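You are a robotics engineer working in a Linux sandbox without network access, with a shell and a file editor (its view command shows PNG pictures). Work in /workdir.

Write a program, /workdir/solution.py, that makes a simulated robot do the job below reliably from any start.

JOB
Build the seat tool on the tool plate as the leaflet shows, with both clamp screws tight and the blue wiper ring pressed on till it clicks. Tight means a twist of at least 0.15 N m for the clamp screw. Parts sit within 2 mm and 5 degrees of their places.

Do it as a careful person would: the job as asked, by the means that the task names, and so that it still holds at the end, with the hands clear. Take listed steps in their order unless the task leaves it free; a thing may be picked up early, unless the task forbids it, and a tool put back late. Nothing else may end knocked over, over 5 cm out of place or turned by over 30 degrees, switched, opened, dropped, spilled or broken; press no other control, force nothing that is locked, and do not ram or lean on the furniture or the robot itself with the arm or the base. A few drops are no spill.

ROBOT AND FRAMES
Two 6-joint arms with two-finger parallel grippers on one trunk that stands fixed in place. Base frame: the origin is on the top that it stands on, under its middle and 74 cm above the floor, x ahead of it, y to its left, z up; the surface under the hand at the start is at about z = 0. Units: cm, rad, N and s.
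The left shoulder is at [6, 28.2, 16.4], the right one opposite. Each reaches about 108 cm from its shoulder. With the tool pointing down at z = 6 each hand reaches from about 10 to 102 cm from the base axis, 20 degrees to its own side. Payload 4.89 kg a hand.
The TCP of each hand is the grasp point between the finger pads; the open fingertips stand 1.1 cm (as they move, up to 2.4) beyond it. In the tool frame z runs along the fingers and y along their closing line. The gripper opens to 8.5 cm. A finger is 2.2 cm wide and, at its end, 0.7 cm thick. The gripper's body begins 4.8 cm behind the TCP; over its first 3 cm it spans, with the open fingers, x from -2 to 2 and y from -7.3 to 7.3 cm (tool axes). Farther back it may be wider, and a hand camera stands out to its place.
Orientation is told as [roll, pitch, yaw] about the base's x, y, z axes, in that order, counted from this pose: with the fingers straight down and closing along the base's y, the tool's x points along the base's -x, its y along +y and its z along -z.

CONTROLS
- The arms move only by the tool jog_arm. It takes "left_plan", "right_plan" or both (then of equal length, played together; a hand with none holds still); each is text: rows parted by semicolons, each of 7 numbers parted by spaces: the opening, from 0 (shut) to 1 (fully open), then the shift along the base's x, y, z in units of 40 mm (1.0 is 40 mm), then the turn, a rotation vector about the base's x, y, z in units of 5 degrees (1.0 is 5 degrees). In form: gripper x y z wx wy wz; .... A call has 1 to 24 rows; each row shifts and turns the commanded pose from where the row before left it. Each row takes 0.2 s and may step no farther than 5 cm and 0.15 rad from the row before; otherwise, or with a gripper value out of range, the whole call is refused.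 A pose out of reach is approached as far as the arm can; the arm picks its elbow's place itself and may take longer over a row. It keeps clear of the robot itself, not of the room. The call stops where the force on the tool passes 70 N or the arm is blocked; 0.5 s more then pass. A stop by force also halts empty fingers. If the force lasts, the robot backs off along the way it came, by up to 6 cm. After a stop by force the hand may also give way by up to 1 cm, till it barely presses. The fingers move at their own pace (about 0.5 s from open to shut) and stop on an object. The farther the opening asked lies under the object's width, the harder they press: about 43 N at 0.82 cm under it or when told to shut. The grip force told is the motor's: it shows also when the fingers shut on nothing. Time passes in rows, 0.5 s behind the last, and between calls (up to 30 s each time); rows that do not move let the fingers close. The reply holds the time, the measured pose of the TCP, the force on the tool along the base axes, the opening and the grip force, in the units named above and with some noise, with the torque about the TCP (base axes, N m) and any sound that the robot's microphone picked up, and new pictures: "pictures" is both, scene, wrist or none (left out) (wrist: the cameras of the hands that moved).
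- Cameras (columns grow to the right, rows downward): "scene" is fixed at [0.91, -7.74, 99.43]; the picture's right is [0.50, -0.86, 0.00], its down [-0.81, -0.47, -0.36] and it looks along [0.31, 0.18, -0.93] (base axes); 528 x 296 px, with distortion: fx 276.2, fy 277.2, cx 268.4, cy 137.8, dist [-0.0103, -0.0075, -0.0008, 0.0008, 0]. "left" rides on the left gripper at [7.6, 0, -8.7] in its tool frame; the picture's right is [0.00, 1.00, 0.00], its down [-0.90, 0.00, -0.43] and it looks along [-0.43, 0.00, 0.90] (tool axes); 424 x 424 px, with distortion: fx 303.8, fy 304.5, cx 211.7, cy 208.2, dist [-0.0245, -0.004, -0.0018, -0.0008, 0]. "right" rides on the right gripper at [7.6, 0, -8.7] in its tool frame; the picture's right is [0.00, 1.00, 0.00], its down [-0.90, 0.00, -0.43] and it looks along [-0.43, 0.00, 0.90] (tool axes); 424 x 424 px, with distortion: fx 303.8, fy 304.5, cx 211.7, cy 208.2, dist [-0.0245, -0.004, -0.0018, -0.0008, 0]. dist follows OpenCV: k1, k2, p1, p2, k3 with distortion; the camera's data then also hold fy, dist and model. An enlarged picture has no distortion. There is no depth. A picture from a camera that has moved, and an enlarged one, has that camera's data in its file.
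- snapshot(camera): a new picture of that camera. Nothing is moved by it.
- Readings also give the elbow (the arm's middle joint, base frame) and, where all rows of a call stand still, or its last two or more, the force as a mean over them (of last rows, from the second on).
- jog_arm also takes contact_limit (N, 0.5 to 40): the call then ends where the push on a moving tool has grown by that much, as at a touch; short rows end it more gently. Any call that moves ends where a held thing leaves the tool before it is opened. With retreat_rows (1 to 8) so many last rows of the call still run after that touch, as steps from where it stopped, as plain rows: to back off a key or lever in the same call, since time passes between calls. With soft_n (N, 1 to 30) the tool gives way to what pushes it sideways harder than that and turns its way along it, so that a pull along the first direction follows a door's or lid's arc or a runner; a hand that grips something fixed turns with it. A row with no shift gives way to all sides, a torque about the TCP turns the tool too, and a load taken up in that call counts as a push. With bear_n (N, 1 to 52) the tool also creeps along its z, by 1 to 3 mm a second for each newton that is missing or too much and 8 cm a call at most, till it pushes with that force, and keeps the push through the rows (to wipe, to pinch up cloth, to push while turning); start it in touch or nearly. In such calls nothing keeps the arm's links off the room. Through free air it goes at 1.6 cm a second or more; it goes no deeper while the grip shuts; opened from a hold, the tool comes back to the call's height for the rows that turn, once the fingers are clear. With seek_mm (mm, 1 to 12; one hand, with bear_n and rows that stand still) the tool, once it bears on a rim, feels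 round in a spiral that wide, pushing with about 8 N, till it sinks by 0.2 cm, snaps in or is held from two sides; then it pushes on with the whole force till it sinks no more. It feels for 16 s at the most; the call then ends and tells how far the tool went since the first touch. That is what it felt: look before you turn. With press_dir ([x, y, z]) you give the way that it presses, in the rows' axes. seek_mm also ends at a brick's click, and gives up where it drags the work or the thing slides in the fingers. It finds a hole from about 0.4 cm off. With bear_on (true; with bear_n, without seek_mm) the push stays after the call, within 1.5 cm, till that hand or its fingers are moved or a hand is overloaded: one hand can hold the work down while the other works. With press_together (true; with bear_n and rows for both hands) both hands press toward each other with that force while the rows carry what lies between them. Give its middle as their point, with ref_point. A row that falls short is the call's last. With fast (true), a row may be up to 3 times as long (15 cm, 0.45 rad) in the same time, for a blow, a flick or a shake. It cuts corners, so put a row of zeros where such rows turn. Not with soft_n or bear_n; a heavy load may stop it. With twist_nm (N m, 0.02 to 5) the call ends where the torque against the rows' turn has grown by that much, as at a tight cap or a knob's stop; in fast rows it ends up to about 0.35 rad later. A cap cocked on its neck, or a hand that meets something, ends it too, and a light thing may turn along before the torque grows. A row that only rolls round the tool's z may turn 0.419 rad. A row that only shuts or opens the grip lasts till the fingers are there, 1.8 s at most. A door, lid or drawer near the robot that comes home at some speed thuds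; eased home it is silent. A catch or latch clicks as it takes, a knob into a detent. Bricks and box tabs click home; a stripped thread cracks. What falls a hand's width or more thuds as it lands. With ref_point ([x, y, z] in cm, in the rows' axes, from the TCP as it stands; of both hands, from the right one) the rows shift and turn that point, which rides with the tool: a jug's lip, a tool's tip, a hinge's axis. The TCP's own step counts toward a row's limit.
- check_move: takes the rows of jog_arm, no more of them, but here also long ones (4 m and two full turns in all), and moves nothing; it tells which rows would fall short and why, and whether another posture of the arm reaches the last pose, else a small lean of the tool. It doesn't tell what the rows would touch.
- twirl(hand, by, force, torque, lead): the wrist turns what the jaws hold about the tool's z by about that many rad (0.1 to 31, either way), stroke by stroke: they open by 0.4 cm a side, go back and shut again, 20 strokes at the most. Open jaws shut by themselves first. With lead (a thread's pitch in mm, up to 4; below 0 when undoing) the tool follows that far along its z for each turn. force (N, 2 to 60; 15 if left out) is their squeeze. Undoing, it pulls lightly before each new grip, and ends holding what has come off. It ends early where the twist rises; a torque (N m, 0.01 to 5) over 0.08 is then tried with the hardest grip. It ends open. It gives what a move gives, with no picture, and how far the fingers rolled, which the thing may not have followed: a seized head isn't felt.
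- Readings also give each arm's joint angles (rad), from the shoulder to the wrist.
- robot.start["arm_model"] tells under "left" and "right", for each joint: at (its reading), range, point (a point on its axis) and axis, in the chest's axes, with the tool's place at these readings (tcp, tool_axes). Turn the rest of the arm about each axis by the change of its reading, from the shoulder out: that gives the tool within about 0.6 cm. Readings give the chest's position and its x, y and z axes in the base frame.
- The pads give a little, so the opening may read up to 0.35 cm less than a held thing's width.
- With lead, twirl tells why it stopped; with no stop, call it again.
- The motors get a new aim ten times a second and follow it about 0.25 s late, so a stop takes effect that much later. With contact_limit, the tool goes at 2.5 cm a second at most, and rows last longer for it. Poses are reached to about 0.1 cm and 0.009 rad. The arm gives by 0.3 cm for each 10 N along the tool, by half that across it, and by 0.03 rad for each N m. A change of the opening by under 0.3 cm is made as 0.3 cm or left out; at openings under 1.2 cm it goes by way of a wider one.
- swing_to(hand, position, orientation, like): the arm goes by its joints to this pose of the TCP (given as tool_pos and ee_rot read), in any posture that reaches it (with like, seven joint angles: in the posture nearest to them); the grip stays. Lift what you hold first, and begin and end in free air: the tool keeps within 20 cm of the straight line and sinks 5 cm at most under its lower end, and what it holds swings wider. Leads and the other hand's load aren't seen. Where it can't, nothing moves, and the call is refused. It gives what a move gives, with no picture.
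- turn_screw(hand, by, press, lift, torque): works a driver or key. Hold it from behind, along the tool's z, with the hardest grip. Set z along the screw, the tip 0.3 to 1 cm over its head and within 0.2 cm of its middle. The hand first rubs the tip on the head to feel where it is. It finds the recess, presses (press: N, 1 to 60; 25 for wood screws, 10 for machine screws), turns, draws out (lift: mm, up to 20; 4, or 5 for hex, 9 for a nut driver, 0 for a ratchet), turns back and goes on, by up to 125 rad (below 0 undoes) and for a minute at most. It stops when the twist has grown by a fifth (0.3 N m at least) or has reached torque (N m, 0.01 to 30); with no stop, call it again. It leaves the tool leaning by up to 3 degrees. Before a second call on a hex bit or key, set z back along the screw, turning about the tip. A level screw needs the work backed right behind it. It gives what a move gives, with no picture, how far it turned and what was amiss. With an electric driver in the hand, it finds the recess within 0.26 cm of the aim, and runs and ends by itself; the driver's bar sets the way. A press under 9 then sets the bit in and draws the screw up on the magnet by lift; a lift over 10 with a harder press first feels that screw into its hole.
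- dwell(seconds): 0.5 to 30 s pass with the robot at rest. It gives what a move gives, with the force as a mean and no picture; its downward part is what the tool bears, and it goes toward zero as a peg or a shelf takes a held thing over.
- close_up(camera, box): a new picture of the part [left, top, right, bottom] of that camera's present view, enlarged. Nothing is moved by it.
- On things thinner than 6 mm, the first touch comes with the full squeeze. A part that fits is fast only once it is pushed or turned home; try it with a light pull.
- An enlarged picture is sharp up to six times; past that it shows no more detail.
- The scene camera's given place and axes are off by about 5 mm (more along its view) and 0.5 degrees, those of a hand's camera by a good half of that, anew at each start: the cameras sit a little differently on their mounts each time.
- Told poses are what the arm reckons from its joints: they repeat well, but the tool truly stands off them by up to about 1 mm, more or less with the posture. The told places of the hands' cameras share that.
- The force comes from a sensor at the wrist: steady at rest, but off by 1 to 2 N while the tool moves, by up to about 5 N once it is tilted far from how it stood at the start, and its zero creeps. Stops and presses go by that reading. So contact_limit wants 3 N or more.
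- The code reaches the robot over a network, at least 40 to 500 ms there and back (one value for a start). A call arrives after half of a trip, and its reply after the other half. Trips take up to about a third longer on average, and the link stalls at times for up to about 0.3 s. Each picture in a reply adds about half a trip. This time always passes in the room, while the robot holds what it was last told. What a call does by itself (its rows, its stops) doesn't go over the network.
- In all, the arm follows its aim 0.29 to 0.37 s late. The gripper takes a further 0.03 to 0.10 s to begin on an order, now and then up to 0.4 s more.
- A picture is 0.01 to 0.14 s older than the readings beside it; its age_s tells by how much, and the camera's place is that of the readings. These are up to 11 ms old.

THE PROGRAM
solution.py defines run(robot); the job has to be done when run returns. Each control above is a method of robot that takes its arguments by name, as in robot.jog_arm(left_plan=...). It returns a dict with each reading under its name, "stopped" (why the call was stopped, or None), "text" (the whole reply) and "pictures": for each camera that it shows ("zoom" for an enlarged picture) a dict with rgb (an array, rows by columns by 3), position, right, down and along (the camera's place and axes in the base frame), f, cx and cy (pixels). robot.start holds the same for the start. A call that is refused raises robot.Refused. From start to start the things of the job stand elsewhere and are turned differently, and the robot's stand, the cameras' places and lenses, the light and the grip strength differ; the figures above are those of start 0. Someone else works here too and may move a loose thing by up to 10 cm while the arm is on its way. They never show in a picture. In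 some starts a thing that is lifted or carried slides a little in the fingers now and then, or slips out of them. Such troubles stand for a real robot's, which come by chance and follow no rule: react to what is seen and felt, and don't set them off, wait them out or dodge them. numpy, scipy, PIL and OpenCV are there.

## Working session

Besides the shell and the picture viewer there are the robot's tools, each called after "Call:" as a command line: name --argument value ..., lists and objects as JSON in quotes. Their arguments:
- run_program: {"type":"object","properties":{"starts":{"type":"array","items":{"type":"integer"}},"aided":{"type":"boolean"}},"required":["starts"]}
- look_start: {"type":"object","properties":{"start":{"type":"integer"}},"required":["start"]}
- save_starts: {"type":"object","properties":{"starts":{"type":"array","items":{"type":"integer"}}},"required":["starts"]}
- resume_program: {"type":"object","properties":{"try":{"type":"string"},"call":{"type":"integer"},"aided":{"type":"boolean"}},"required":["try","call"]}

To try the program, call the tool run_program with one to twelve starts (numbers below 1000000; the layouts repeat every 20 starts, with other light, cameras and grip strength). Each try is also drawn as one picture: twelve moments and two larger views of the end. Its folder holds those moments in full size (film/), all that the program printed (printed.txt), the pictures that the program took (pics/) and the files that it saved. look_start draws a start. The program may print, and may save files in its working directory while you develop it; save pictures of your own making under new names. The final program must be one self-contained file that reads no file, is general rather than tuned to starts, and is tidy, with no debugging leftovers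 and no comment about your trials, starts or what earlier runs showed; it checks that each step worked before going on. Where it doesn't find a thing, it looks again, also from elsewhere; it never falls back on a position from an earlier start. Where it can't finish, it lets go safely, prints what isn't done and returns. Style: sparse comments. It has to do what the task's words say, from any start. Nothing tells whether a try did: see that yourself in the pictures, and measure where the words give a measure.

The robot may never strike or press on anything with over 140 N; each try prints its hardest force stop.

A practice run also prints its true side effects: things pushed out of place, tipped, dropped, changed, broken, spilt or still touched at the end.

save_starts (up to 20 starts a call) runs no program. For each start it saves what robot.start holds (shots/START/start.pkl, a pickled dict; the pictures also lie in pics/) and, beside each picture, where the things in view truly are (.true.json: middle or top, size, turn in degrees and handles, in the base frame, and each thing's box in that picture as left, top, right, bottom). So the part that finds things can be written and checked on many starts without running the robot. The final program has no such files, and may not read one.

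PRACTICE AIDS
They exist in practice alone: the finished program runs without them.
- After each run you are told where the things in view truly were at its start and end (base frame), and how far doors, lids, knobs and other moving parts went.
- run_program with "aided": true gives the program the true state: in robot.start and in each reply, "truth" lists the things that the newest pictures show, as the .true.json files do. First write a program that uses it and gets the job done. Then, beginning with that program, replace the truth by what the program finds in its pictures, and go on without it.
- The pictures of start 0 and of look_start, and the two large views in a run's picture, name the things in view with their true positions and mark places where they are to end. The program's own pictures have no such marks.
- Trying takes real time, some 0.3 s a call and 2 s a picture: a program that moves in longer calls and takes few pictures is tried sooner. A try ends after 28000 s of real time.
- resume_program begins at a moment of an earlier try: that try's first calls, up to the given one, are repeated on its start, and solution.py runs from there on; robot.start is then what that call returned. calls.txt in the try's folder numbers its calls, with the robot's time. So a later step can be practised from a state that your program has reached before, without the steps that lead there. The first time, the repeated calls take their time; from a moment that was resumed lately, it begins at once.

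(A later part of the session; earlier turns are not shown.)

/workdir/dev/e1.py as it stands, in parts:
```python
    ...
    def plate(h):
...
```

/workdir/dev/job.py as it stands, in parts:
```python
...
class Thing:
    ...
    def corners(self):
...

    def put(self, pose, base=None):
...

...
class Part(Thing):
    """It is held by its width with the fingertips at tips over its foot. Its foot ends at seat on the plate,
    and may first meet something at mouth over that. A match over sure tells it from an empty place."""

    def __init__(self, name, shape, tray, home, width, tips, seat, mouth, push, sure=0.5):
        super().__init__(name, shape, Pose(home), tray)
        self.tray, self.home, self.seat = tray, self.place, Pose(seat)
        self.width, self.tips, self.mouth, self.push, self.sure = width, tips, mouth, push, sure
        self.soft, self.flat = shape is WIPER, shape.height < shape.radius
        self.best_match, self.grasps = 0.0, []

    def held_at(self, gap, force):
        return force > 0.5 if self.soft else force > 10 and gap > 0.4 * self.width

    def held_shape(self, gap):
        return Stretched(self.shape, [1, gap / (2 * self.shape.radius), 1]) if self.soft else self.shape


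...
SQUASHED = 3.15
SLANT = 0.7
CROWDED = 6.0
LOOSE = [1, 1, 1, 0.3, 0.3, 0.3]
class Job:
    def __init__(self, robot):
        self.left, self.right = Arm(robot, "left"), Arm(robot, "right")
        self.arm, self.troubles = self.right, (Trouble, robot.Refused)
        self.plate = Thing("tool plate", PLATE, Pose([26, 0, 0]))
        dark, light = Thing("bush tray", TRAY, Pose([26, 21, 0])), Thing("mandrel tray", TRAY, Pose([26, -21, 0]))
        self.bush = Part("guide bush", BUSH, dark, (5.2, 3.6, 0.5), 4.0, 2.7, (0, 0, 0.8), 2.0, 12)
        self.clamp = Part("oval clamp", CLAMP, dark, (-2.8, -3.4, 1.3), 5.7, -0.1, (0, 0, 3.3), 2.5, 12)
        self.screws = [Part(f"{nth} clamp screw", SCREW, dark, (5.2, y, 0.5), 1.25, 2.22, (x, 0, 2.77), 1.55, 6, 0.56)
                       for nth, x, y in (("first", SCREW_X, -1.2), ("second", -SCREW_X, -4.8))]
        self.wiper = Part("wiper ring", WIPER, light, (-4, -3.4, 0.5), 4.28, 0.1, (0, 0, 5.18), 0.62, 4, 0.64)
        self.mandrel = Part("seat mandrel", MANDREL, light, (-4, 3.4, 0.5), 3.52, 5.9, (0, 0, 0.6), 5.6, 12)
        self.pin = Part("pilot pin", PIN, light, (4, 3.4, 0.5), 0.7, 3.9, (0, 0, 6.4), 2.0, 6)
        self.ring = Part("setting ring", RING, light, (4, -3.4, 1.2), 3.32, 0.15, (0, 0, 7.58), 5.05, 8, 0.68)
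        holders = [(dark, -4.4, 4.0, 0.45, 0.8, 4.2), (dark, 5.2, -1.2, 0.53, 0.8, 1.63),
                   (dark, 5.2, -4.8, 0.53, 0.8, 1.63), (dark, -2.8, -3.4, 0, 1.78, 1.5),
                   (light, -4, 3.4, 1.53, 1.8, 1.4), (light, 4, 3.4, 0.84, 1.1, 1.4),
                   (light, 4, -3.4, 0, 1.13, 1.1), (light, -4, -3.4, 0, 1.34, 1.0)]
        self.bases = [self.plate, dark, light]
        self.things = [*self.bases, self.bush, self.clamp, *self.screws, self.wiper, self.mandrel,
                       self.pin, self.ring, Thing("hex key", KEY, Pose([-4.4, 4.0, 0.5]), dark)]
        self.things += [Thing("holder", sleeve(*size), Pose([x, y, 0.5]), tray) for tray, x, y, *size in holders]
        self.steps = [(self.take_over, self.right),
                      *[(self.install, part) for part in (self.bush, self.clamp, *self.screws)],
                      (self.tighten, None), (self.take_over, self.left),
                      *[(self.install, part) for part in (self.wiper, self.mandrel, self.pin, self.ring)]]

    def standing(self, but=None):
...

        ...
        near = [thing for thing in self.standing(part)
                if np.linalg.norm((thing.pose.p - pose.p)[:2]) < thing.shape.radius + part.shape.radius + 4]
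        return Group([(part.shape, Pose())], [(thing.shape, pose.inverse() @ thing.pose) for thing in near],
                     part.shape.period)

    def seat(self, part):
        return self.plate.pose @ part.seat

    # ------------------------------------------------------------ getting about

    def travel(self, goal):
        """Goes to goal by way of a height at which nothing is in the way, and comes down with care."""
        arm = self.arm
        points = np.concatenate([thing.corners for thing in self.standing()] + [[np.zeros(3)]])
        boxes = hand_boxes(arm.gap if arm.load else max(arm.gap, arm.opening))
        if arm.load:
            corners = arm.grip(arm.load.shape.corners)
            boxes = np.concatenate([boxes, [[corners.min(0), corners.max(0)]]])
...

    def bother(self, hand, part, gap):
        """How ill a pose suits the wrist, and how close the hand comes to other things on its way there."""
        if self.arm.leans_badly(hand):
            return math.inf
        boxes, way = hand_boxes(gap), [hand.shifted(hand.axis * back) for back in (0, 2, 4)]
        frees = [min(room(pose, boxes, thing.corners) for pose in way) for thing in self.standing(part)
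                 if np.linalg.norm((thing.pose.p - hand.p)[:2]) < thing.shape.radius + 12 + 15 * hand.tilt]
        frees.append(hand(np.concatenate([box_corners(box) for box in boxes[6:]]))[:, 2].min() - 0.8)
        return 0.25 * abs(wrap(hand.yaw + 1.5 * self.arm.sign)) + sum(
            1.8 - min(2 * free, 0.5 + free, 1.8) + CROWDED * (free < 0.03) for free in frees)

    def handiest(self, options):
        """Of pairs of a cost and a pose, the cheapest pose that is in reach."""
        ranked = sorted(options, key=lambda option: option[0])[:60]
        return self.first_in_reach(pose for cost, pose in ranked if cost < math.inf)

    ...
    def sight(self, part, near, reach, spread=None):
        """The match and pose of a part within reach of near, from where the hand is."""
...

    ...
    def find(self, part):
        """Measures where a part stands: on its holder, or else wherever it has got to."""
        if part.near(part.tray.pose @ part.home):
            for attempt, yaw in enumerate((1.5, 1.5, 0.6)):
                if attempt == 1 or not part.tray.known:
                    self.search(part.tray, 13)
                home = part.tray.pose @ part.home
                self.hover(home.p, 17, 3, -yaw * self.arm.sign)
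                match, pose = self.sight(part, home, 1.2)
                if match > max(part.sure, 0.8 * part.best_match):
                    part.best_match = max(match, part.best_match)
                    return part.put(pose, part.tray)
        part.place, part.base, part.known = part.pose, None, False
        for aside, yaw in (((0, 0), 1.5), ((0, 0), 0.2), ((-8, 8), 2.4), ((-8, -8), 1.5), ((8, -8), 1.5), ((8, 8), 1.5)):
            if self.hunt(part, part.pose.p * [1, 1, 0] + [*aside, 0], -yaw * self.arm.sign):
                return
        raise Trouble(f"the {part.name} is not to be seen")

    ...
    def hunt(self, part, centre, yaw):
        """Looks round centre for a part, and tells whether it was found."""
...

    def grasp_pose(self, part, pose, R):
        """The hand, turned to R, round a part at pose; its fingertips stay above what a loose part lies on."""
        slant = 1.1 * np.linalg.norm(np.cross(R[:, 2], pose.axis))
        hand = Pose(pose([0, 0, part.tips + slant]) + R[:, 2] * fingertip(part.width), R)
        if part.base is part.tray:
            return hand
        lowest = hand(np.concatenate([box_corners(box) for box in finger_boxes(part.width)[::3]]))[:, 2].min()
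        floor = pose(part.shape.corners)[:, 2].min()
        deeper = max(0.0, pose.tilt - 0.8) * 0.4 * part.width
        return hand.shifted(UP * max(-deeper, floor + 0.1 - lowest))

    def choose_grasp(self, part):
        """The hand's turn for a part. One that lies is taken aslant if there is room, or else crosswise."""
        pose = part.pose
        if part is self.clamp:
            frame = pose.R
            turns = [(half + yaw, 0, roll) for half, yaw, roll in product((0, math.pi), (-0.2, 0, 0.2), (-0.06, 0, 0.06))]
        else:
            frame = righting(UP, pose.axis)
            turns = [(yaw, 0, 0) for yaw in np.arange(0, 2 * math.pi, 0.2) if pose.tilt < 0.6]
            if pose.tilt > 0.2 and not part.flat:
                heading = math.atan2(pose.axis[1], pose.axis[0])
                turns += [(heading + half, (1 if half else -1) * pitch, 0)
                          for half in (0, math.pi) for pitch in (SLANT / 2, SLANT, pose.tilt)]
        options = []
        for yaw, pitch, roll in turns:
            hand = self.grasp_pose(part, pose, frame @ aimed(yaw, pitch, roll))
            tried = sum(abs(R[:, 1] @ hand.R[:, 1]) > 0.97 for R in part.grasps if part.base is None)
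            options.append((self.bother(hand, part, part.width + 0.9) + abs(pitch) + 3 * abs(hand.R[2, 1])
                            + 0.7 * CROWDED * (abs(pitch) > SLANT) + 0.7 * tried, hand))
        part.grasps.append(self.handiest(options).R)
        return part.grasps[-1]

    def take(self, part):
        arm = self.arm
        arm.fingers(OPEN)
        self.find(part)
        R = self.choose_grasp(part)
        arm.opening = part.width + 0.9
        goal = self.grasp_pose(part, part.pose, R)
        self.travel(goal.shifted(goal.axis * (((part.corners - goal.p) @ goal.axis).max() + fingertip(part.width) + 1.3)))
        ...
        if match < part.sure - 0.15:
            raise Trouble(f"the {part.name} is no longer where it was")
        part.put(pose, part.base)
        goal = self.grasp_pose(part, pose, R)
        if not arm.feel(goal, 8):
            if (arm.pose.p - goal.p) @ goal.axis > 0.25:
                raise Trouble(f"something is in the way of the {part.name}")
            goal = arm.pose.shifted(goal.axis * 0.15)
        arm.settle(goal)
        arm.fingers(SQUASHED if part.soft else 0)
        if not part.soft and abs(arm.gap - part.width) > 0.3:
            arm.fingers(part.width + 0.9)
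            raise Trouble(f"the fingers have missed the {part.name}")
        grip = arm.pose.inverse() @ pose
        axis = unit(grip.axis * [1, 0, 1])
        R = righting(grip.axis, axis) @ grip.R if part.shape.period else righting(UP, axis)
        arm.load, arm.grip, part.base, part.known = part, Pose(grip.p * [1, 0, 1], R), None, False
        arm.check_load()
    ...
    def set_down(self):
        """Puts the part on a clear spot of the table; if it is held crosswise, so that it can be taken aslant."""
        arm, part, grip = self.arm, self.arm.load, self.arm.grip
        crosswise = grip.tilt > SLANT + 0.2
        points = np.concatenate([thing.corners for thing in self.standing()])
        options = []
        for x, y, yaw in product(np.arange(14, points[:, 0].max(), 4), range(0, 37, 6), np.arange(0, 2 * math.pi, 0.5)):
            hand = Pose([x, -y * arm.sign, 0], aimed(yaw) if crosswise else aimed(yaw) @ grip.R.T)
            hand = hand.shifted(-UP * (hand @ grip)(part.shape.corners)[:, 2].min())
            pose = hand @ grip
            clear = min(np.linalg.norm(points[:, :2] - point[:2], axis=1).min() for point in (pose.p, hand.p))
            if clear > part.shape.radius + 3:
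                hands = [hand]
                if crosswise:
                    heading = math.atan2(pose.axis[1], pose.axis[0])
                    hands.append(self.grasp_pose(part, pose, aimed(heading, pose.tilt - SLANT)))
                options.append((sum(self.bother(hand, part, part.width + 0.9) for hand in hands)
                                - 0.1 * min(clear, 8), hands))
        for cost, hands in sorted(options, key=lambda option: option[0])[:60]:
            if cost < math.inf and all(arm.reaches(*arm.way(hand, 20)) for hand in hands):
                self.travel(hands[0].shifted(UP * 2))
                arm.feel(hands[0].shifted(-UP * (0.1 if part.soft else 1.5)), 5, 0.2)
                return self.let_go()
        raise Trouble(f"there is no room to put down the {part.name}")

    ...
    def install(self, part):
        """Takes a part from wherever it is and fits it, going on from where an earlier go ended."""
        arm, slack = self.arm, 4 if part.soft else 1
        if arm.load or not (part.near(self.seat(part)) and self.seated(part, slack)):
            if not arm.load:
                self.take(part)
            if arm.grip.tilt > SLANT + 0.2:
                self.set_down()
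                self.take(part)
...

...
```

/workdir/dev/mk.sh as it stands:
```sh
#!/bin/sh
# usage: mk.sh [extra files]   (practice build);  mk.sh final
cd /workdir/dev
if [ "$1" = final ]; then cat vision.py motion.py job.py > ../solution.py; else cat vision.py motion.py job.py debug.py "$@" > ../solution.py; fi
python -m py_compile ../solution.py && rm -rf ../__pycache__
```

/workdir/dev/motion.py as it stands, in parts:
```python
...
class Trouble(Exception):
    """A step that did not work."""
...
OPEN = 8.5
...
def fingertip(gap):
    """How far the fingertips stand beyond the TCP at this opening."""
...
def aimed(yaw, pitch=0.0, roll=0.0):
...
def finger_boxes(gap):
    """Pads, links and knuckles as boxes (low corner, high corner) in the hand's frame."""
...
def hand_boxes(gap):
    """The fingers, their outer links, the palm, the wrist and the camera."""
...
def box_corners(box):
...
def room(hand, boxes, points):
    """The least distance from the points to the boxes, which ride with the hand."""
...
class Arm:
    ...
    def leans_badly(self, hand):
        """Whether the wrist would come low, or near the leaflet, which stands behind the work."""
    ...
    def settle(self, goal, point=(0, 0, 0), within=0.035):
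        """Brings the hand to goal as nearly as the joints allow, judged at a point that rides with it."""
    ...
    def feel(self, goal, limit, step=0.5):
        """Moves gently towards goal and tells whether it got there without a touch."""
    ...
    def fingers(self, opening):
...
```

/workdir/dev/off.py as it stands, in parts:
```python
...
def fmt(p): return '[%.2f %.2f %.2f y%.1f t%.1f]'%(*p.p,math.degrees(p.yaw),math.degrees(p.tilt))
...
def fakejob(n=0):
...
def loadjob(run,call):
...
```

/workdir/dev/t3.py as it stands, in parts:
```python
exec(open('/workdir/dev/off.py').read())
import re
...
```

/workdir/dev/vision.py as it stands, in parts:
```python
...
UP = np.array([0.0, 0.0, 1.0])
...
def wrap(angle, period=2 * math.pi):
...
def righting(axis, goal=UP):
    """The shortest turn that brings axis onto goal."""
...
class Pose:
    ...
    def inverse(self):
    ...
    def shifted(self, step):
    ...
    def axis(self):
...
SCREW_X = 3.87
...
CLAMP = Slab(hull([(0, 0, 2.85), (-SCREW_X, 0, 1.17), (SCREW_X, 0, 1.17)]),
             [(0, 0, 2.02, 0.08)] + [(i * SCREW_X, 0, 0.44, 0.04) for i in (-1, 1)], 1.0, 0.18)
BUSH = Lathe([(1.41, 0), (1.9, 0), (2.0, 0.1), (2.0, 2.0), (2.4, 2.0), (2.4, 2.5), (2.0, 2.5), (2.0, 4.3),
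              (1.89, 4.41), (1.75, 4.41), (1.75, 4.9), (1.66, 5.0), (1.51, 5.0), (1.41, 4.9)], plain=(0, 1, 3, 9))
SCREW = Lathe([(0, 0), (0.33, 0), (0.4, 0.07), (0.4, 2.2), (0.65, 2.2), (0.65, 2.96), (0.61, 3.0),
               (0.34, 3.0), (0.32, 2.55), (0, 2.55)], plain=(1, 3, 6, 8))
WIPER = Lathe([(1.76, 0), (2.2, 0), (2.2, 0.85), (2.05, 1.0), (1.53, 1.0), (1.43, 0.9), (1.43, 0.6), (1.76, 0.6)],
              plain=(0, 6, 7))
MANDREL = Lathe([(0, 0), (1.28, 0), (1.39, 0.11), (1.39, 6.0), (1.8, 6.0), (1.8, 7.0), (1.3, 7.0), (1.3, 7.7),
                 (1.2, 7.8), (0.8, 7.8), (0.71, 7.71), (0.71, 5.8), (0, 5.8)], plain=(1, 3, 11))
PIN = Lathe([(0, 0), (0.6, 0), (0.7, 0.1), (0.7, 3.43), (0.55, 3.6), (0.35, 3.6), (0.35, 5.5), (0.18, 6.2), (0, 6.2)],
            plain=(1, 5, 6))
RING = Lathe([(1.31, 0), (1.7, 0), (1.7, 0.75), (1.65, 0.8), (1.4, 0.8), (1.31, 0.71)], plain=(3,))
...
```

```bash
cd /workdir; python - <<'EOF'
j=open('dev/job.py').read()
j=j.replace('''    """It is held by its width with the fingertips at tips over its foot. Its foot ends at seat on the plate,
    and may first meet something at mouth over that. A match over sure tells it from an empty place."""

    def __init__(self, name, shape, tray, home, width, tips, seat, mouth, push, sure=0.5):
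        super().__init__(name, shape, Pose(home), tray)
        self.tray, self.home, self.seat = tray, self.place, Pose(seat)
        self.width, self.tips, self.mouth, self.push, self.sure = width, tips, mouth, push, sure
''','''    """It is held by its width with the fingertips at tips over its foot, or crosswise at its waist.
    Its foot ends at seat on the plate, and may first meet something at mouth over that.
    A match over sure tells it from an empty place."""

    def __init__(self, name, shape, tray, home, hold, seat, mouth, push, sure=0.5):
        super().__init__(name, shape, Pose(home), tray)
        self.tray, self.home, self.seat = tray, self.place, Pose(seat)
        self.width, self.tips, self.waist = hold
        self.mouth, self.push, self.sure = mouth, push, sure
''')
i=j.index('        self.bush = Part('); k=j.index('        holders = [')
j=j[:i]+'''        self.bush = Part("guide bush", BUSH, dark, (5.2, 3.6, 0.5), (4.0, 2.7, 3.7), (0, 0, 0.8), 2.0, 12)
        self.clamp = Part("oval clamp", CLAMP, dark, (-2.8, -3.4, 1.3), (5.7, -0.1, 0.9), (0, 0, 3.3), 2.5, 12)
        self.screws = [Part(f"{nth} clamp screw", SCREW, dark, (5.2, y, 0.5), (1.25, 2.22, 2.4), (x, 0, 2.77), 1.55, 6, 0.56)
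                       for nth, x, y in (("first", SCREW_X, -1.2), ("second", -SCREW_X, -4.8))]
        self.wiper = Part("wiper ring", WIPER, light, (-4, -3.4, 0.5), (4.28, 0.1, 0.5), (0, 0, 5.18), 0.62, 4, 0.64)
        self.mandrel = Part("seat mandrel", MANDREL, light, (-4, 3.4, 0.5), (3.52, 5.9, 6.6), (0, 0, 0.6), 5.6, 12)
        self.pin = Part("pilot pin", PIN, light, (4, 3.4, 0.5), (0.7, 3.9, 4.75), (0, 0, 6.4), 2.0, 6)
        self.ring = Part("setting ring", RING, light, (4, -3.4, 1.2), (3.32, 0.15, 0.4), (0, 0, 7.58), 5.05, 8, 0.68)
'''+j[k:]
j=j.replace("SLANT = 0.7\n","CROSSWISE = 1.0\n")
j=j.replace("arm.grip.tilt > SLANT + 0.2","arm.grip.tilt > CROSSWISE").replace("grip.tilt > SLANT + 0.2","grip.tilt > CROSSWISE")
i=j.index('    def bother('); k=j.index('    def handiest(')
j=j[:i]+'''    def bother(self, hand, part, approach=UP):
        """How ill a pose suits the wrist, and how close the hand comes to other things on its way there."""
        if self.arm.leans_badly(hand):
            return math.inf
        boxes = hand_boxes(part.width + 0.9)
        way = [hand.shifted(approach * min(back, 4) + UP * max(0, back - 4)) for back in (0, 2, 4, 7, 10)]
        frees = [min(room(pose, boxes, thing.corners) for pose in way) for thing in self.standing(part)
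                 if np.linalg.norm((thing.pose.p - hand.p)[:2]) < thing.shape.radius + 12 + 15 * hand.tilt]
        x, _, z = hand(np.concatenate([box_corners(box) for box in boxes[6:]])).T
        return (0.25 * abs(wrap(hand.yaw + 1.5 * self.arm.sign)) + 0.3 * max(0.0, (x - 0.5 * z).max() - self.back())
                + sum(1.8 - min(2 * free, 0.5 + free, 1.8) + CROWDED * (free < 0.03) for free in frees + [z.min() - 0.8]))

'''+j[k:]
j=j.replace('''    # ------------------------------------------------------------ getting about
''','''    def back(self):
        """Where the work ends; the leaflet stands somewhere behind that, leaning away."""
        return max(base.corners[:, 0].max() for base in self.bases if base.known)

    # ------------------------------------------------------------ getting about
''')
j=j.replace("self.bother(hand, part, part.width + 0.9)","self.bother(hand, part)")
j=j.replace('''            if self.hunt(part, part.pose.p * [1, 1, 0] + [*aside, 0], -yaw * self.arm.sign):
''','''            x, y = part.pose.p[:2] + aside
            if self.hunt(part, np.array([min(x, self.back()), y, 0]), -yaw * self.arm.sign):
''')
i=j.index('    def grasp_pose('); k=j.index('        arm.settle(goal)\n        arm.fingers(SQUASHED')
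j=j[:i]+'''    def grasp_pose(self, part, pose, R):
        """The hand, turned to R, round a part at pose; its fingertips stay above what a loose part lies on."""
        slant = np.linalg.norm(np.cross(R[:, 2], pose.axis))
        deeper = 0.8 * (slant > math.sin(CROSSWISE))
        tips = pose([0, 0, part.tips + slant * (part.waist - part.tips)])
        hand = Pose(tips + R[:, 2] * (fingertip(part.width) - deeper), R)
        if part.base is part.tray:
            return hand
        pads = hand(np.concatenate([box_corners(box) for box in finger_boxes(part.width)[::3]]))
        sunk = pose(part.shape.corners)[:, 2].min() + 0.1 - pads[:, 2].min()
        return hand.shifted(max(0.0, sunk) * (R[:, 0] / R[2, 0] if abs(R[2, 0]) > 0.5 else UP))

    def choose_grasp(self, part, approach):
        """The hand's turn for a part. One that lies is taken aslant if there is room, or else crosswise."""
        pose = part.pose
        if part is self.clamp:
            frame = pose.R
            turns = [(half + yaw, 0, roll) for half, yaw, roll in product((0, math.pi), (-0.2, 0, 0.2), (-0.06, 0, 0.06))]
        else:
            frame = righting(UP, pose.axis)
            turns = [(yaw, 0, 0) for yaw in np.arange(0, 2 * math.pi, 0.2) if pose.tilt < 0.6]
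            if pose.tilt > 0.2 and not part.flat:
                heading = math.atan2(pose.axis[1], pose.axis[0])
                turns += [(heading + half, (share if half else -share) * pose.tilt, 0)
                          for half, share in product((0, math.pi), (0.48, 0.85, 1.0, 1.15))]
        options = []
        for yaw, pitch, roll in turns:
            hand = self.grasp_pose(part, pose, frame @ aimed(yaw, pitch, roll))
            tried = sum((R * hand.R).sum() > 2.9 for R in part.grasps if part.base is None)
            cost = self.bother(hand, part, approach) + abs(pitch) + 3 * abs(hand.R[2, 1]) + 0.7 * tried
            options.append((3.5 + 0.2 * (cost + 2 * hand.tilt) if abs(pitch) > CROSSWISE else cost, hand))
        part.grasps.append(self.handiest(options).R)
        return part.grasps[-1]

    def take(self, part):
        arm = self.arm
        arm.fingers(OPEN)
        self.find(part)
        approach = part.pose.axis if part.pose.tilt < CROSSWISE else UP
        R = self.choose_grasp(part, approach)
        arm.opening = part.width + 0.9
        goal = self.grasp_pose(part, part.pose, R)
        proud = ((part.corners - goal([0, 0, -fingertip(part.width)])) @ approach).max()
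        self.travel(goal.shifted(approach * (proud + 1.3)))
        match, pose = self.sight(part, part.pose, 0.5)
        if match < part.sure - 0.15 - 0.1 * (part.base is None):
            raise Trouble(f"the {part.name} is no longer where it was")
        part.put(pose, part.base)
        goal = self.grasp_pose(part, pose, R)
        if not arm.feel(goal, 8):
            if (arm.pose.p - goal.p) @ approach > 0.3:
                raise Trouble(f"something is in the way of the {part.name}")
            goal = arm.pose.shifted(approach * 0.15)
'''+j[k:]
j=j.replace("aimed(heading, pose.tilt - SLANT)","aimed(heading, 0.52 * pose.tilt)")
j=j.replace("product(np.arange(14, points[:, 0].max(), 4), range(0, 37, 6),","product(np.arange(10, self.back(), 3), range(0, 43, 6),")
j=j.replace("- 0.1 * min(clear, 8), hands))","- 0.1 * min(clear, 8) + 0.1 * max(0.0, x + 8 - self.back()), hands))")
open('dev/job.py','w').write(j)
f=open('dev/f1.py').read()
open('dev/f1.py','w').write(f)
EOF
grep -n "SLANT" dev/job.py; python - <<'EOF'
exec(open('/workdir/dev/off.py').read())
j=loadjob('028_start4',474) if 0 else fakejob()
dark=j.bush.tray; dark.put(Pose([25,26,0],yaw=-math.pi/2)); j.plate.put(Pose([21,3,0],yaw=.2)); j.bush.put(j.seat(j.bush),j.plate)
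def hd(options):
    o=sorted(options,key=lambda o:o[0])
    for c,p in o[:4]: print('   %.2f'%c,fmt(p),np.round(p.axis,2))
    return o[0][1]
j.handiest=hd
j.choose_grasp(j.clamp,UP)
s=j.screws[0]; j.choose_grasp(s,UP)
for h in (0.5,2.0,2.9):
    s.put(Pose([12,14,.33],righting(UP,np.array([math.cos(h)*.99,math.sin(h)*.99,.141])))); print(h); R=j.choose_grasp(s,UP); g=j.grasp_pose(s,s.pose,R)
    print(np.round(s.pose.inverse()(g([[-1.1,0,-2.45],[0,0,-2.45],[1.1,0,-2.45]])),2).tolist(), np.round(g([[-1.1,0,-2.45],[1.1,0,-2.45]])[:,2],2))
EOF
dev/mk.sh f1.py
```

```text
   2.41 [21.48 28.80 3.23 y90.0 t3.4] [-0.06 -0.    1.  ]
   2.65 [21.48 28.82 3.23 y78.5 t3.4] [-0.06  0.01  1.  ]
   2.68 [21.48 28.78 3.23 y101.5 t3.4] [-0.06 -0.01  1.  ]
   3.11 [21.60 28.80 3.17 y90.0 t0.0] [0. 0. 1.]
   0.90 [23.80 20.80 5.17 y149.0 t0.0] [0. 0. 1.]
   0.90 [23.80 20.80 5.17 y22.9 t0.0] [0. 0. 1.]
   0.95 [23.80 20.80 5.17 y160.4 t0.0] [0. 0. 1.]
   0.95 [23.80 20.80 5.17 y11.5 t0.0] [0. 0. 1.]
0.5
   3.84 [14.08 15.14 2.49 y28.6 t0.0] [-0. -0.  1.]
   3.88 [14.38 15.30 2.67 y28.6 t12.3] [0.19 0.1  0.98]
   3.89 [14.08 15.14 2.49 y-151.4 t0.0] [-0. -0.  1.]
   3.94 [14.38 15.30 2.67 y-151.4 t12.3] [0.19 0.1  0.98]
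[[0.41, 0.22, 1.22], [0.54, 0.3, 2.31], [0.68, 0.37, 3.4]] [0.04 0.04]
2.0
   0.81 [10.41 17.48 2.60 y114.6 t42.6] [-0.28  0.62  0.74]
   3.81 [11.01 16.16 2.50 y114.6 t0.0] [ 0. -0.  1.]
   3.85 [10.87 16.47 2.68 y114.6 t12.3] [-0.09  0.19  0.98]
   3.92 [11.01 16.16 2.50 y-65.4 t0.0] [ 0. -0.  1.]
[[0.42, -0.91, 1.51], [0.06, -0.14, 2.21], [-0.29, 0.63, 2.9]] [1.54 0.05]
2.9
   1.04 [8.28 14.92 2.59 y166.2 t42.6] [-0.66  0.16  0.74]
   3.87 [9.69 14.57 2.49 y-13.8 t0.0] [ 0. -0.  1.]
   3.90 [9.36 14.65 2.67 y166.2 t12.3] [-0.21  0.05  0.98]
   3.92 [9.36 14.65 2.67 y-13.8 t12.3] [-0.21  0.05  0.98]
[[0.97, -0.24, 1.52], [0.14, -0.04, 2.21], [-0.68, 0.17, 2.91]] [1.53 0.04]
```

```bash
cd /workdir; ls dev; wc -l dev/*.py solution.py; cat dev/mk.sh; cat dev/f1.py
```

```text
base.py
cal006.pkl
cs006.pkl
debug.py
dims.py
e1.py
e10.py
e11.py
e12.py
e2.py
e3.py
e3lib.py
e4.py
e5.py
e6.py
e7.py
e8.py
e9.py
f1.py
job.py
job_v1.py
job_v2.py
meas.py
mk.sh
motion.py
motion_v2.py
off.py
ov.py
prof.py
s1.py
s2.py
sheet.py
stats.py
t1.py
t2.py
t3.py
vision.py
vision_v2.py
vt.py
    47 dev/base.py
    99 dev/debug.py
    40 dev/dims.py
    47 dev/e1.py
    37 dev/e10.py
    26 dev/e11.py
    33 dev/e12.py
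    27 dev/e2.py
    59 dev/e3.py
    35 dev/e3lib.py
    27 dev/e4.py
    14 dev/e5.py
    30 dev/e6.py
    44 dev/e7.py
    48 dev/e8.py
    32 dev/e9.py
    23 dev/f1.py
   654 dev/job.py
   462 dev/job_v1.py
   472 dev/job_v2.py
    68 dev/meas.py
   231 dev/motion.py
   217 dev/motion_v2.py
    20 dev/off.py
    10 dev/ov.py
    44 dev/prof.py
     5 dev/s1.py
     4 dev/s2.py
    19 dev/sheet.py
    11 dev/stats.py
    12 dev/t1.py
     9 dev/t2.py
    21 dev/t3.py
   479 dev/vision.py
   438 dev/vision_v2.py
    28 dev/vt.py
  1486 solution.py
  5358 total
#!/bin/sh
# usage: mk.sh [extra files]   (practice build);  mk.sh final
cd /workdir/dev
if [ "$1" = final ]; then cat vision.py motion.py job.py > ../solution.py; else cat vision.py motion.py job.py debug.py "$@" > ../solution.py; fi
python -m py_compile ../solution.py && rm -rf ../__pycache__
# fault injection: the practice build lets each part go once, somewhere on its way
_dropped=set(); _offer=Job.offer; _rng=[None]; _WHICH=['bush','clamp','screw','wiper','mandrel','pin','setting']; _P=[1.0]; _TS=[0,0,.03,.05,.08,.15,.3,.5,.7,.85,1.0]
def _inject(self,part):
    arm=self.arm
    if _rng[0] is None: _rng[0]=np.random.default_rng(int(abs(self.plate.pose.p[0]*1e4)))
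    rng=_rng[0]
    if part.name not in _dropped and any(w in part.name.split()[-1] or w==part.name.split()[0] for w in _WHICH):
        _dropped.add(part.name)
        if rng.random()<_P[0]:
            t=rng.choice(_TS)
            goal=self.hand_for(part,self.seat_yaw(part),part.mouth+2.5); d=(goal.p-arm.pose.p)*[1,1,0]
            p=arm.pose.p+t*d+np.r_[rng.normal(0,.4,2),0]; p[2]=max(p[2],goal.p[2]-1) if t>.1 else p[2]+rng.uniform(0,2)
            moving=.1<t<.9 and rng.random()<.7
            self.travel(Pose(p-unit(d)*2*moving,arm.pose.R))
            opening=arm.opening; step=[(unit(d)*1.5*moving,np.zeros(3))]
            arm.opening=part.width+.5; arm.jog(step*2+STILL*2); arm.jog(STILL*3); arm.fingers(opening)
            say('>> drop #%d'%_SPY[0].n,part.name,float(t),moving); arm.check_load()
    return _offer(self,part)
Job.offer=_inject
_init=Job.__init__
def _init2(self,robot):
    _init(self,robot); self.steps=[s for s in self.steps if s[1] is not None]
Job.__init__=_init2
```

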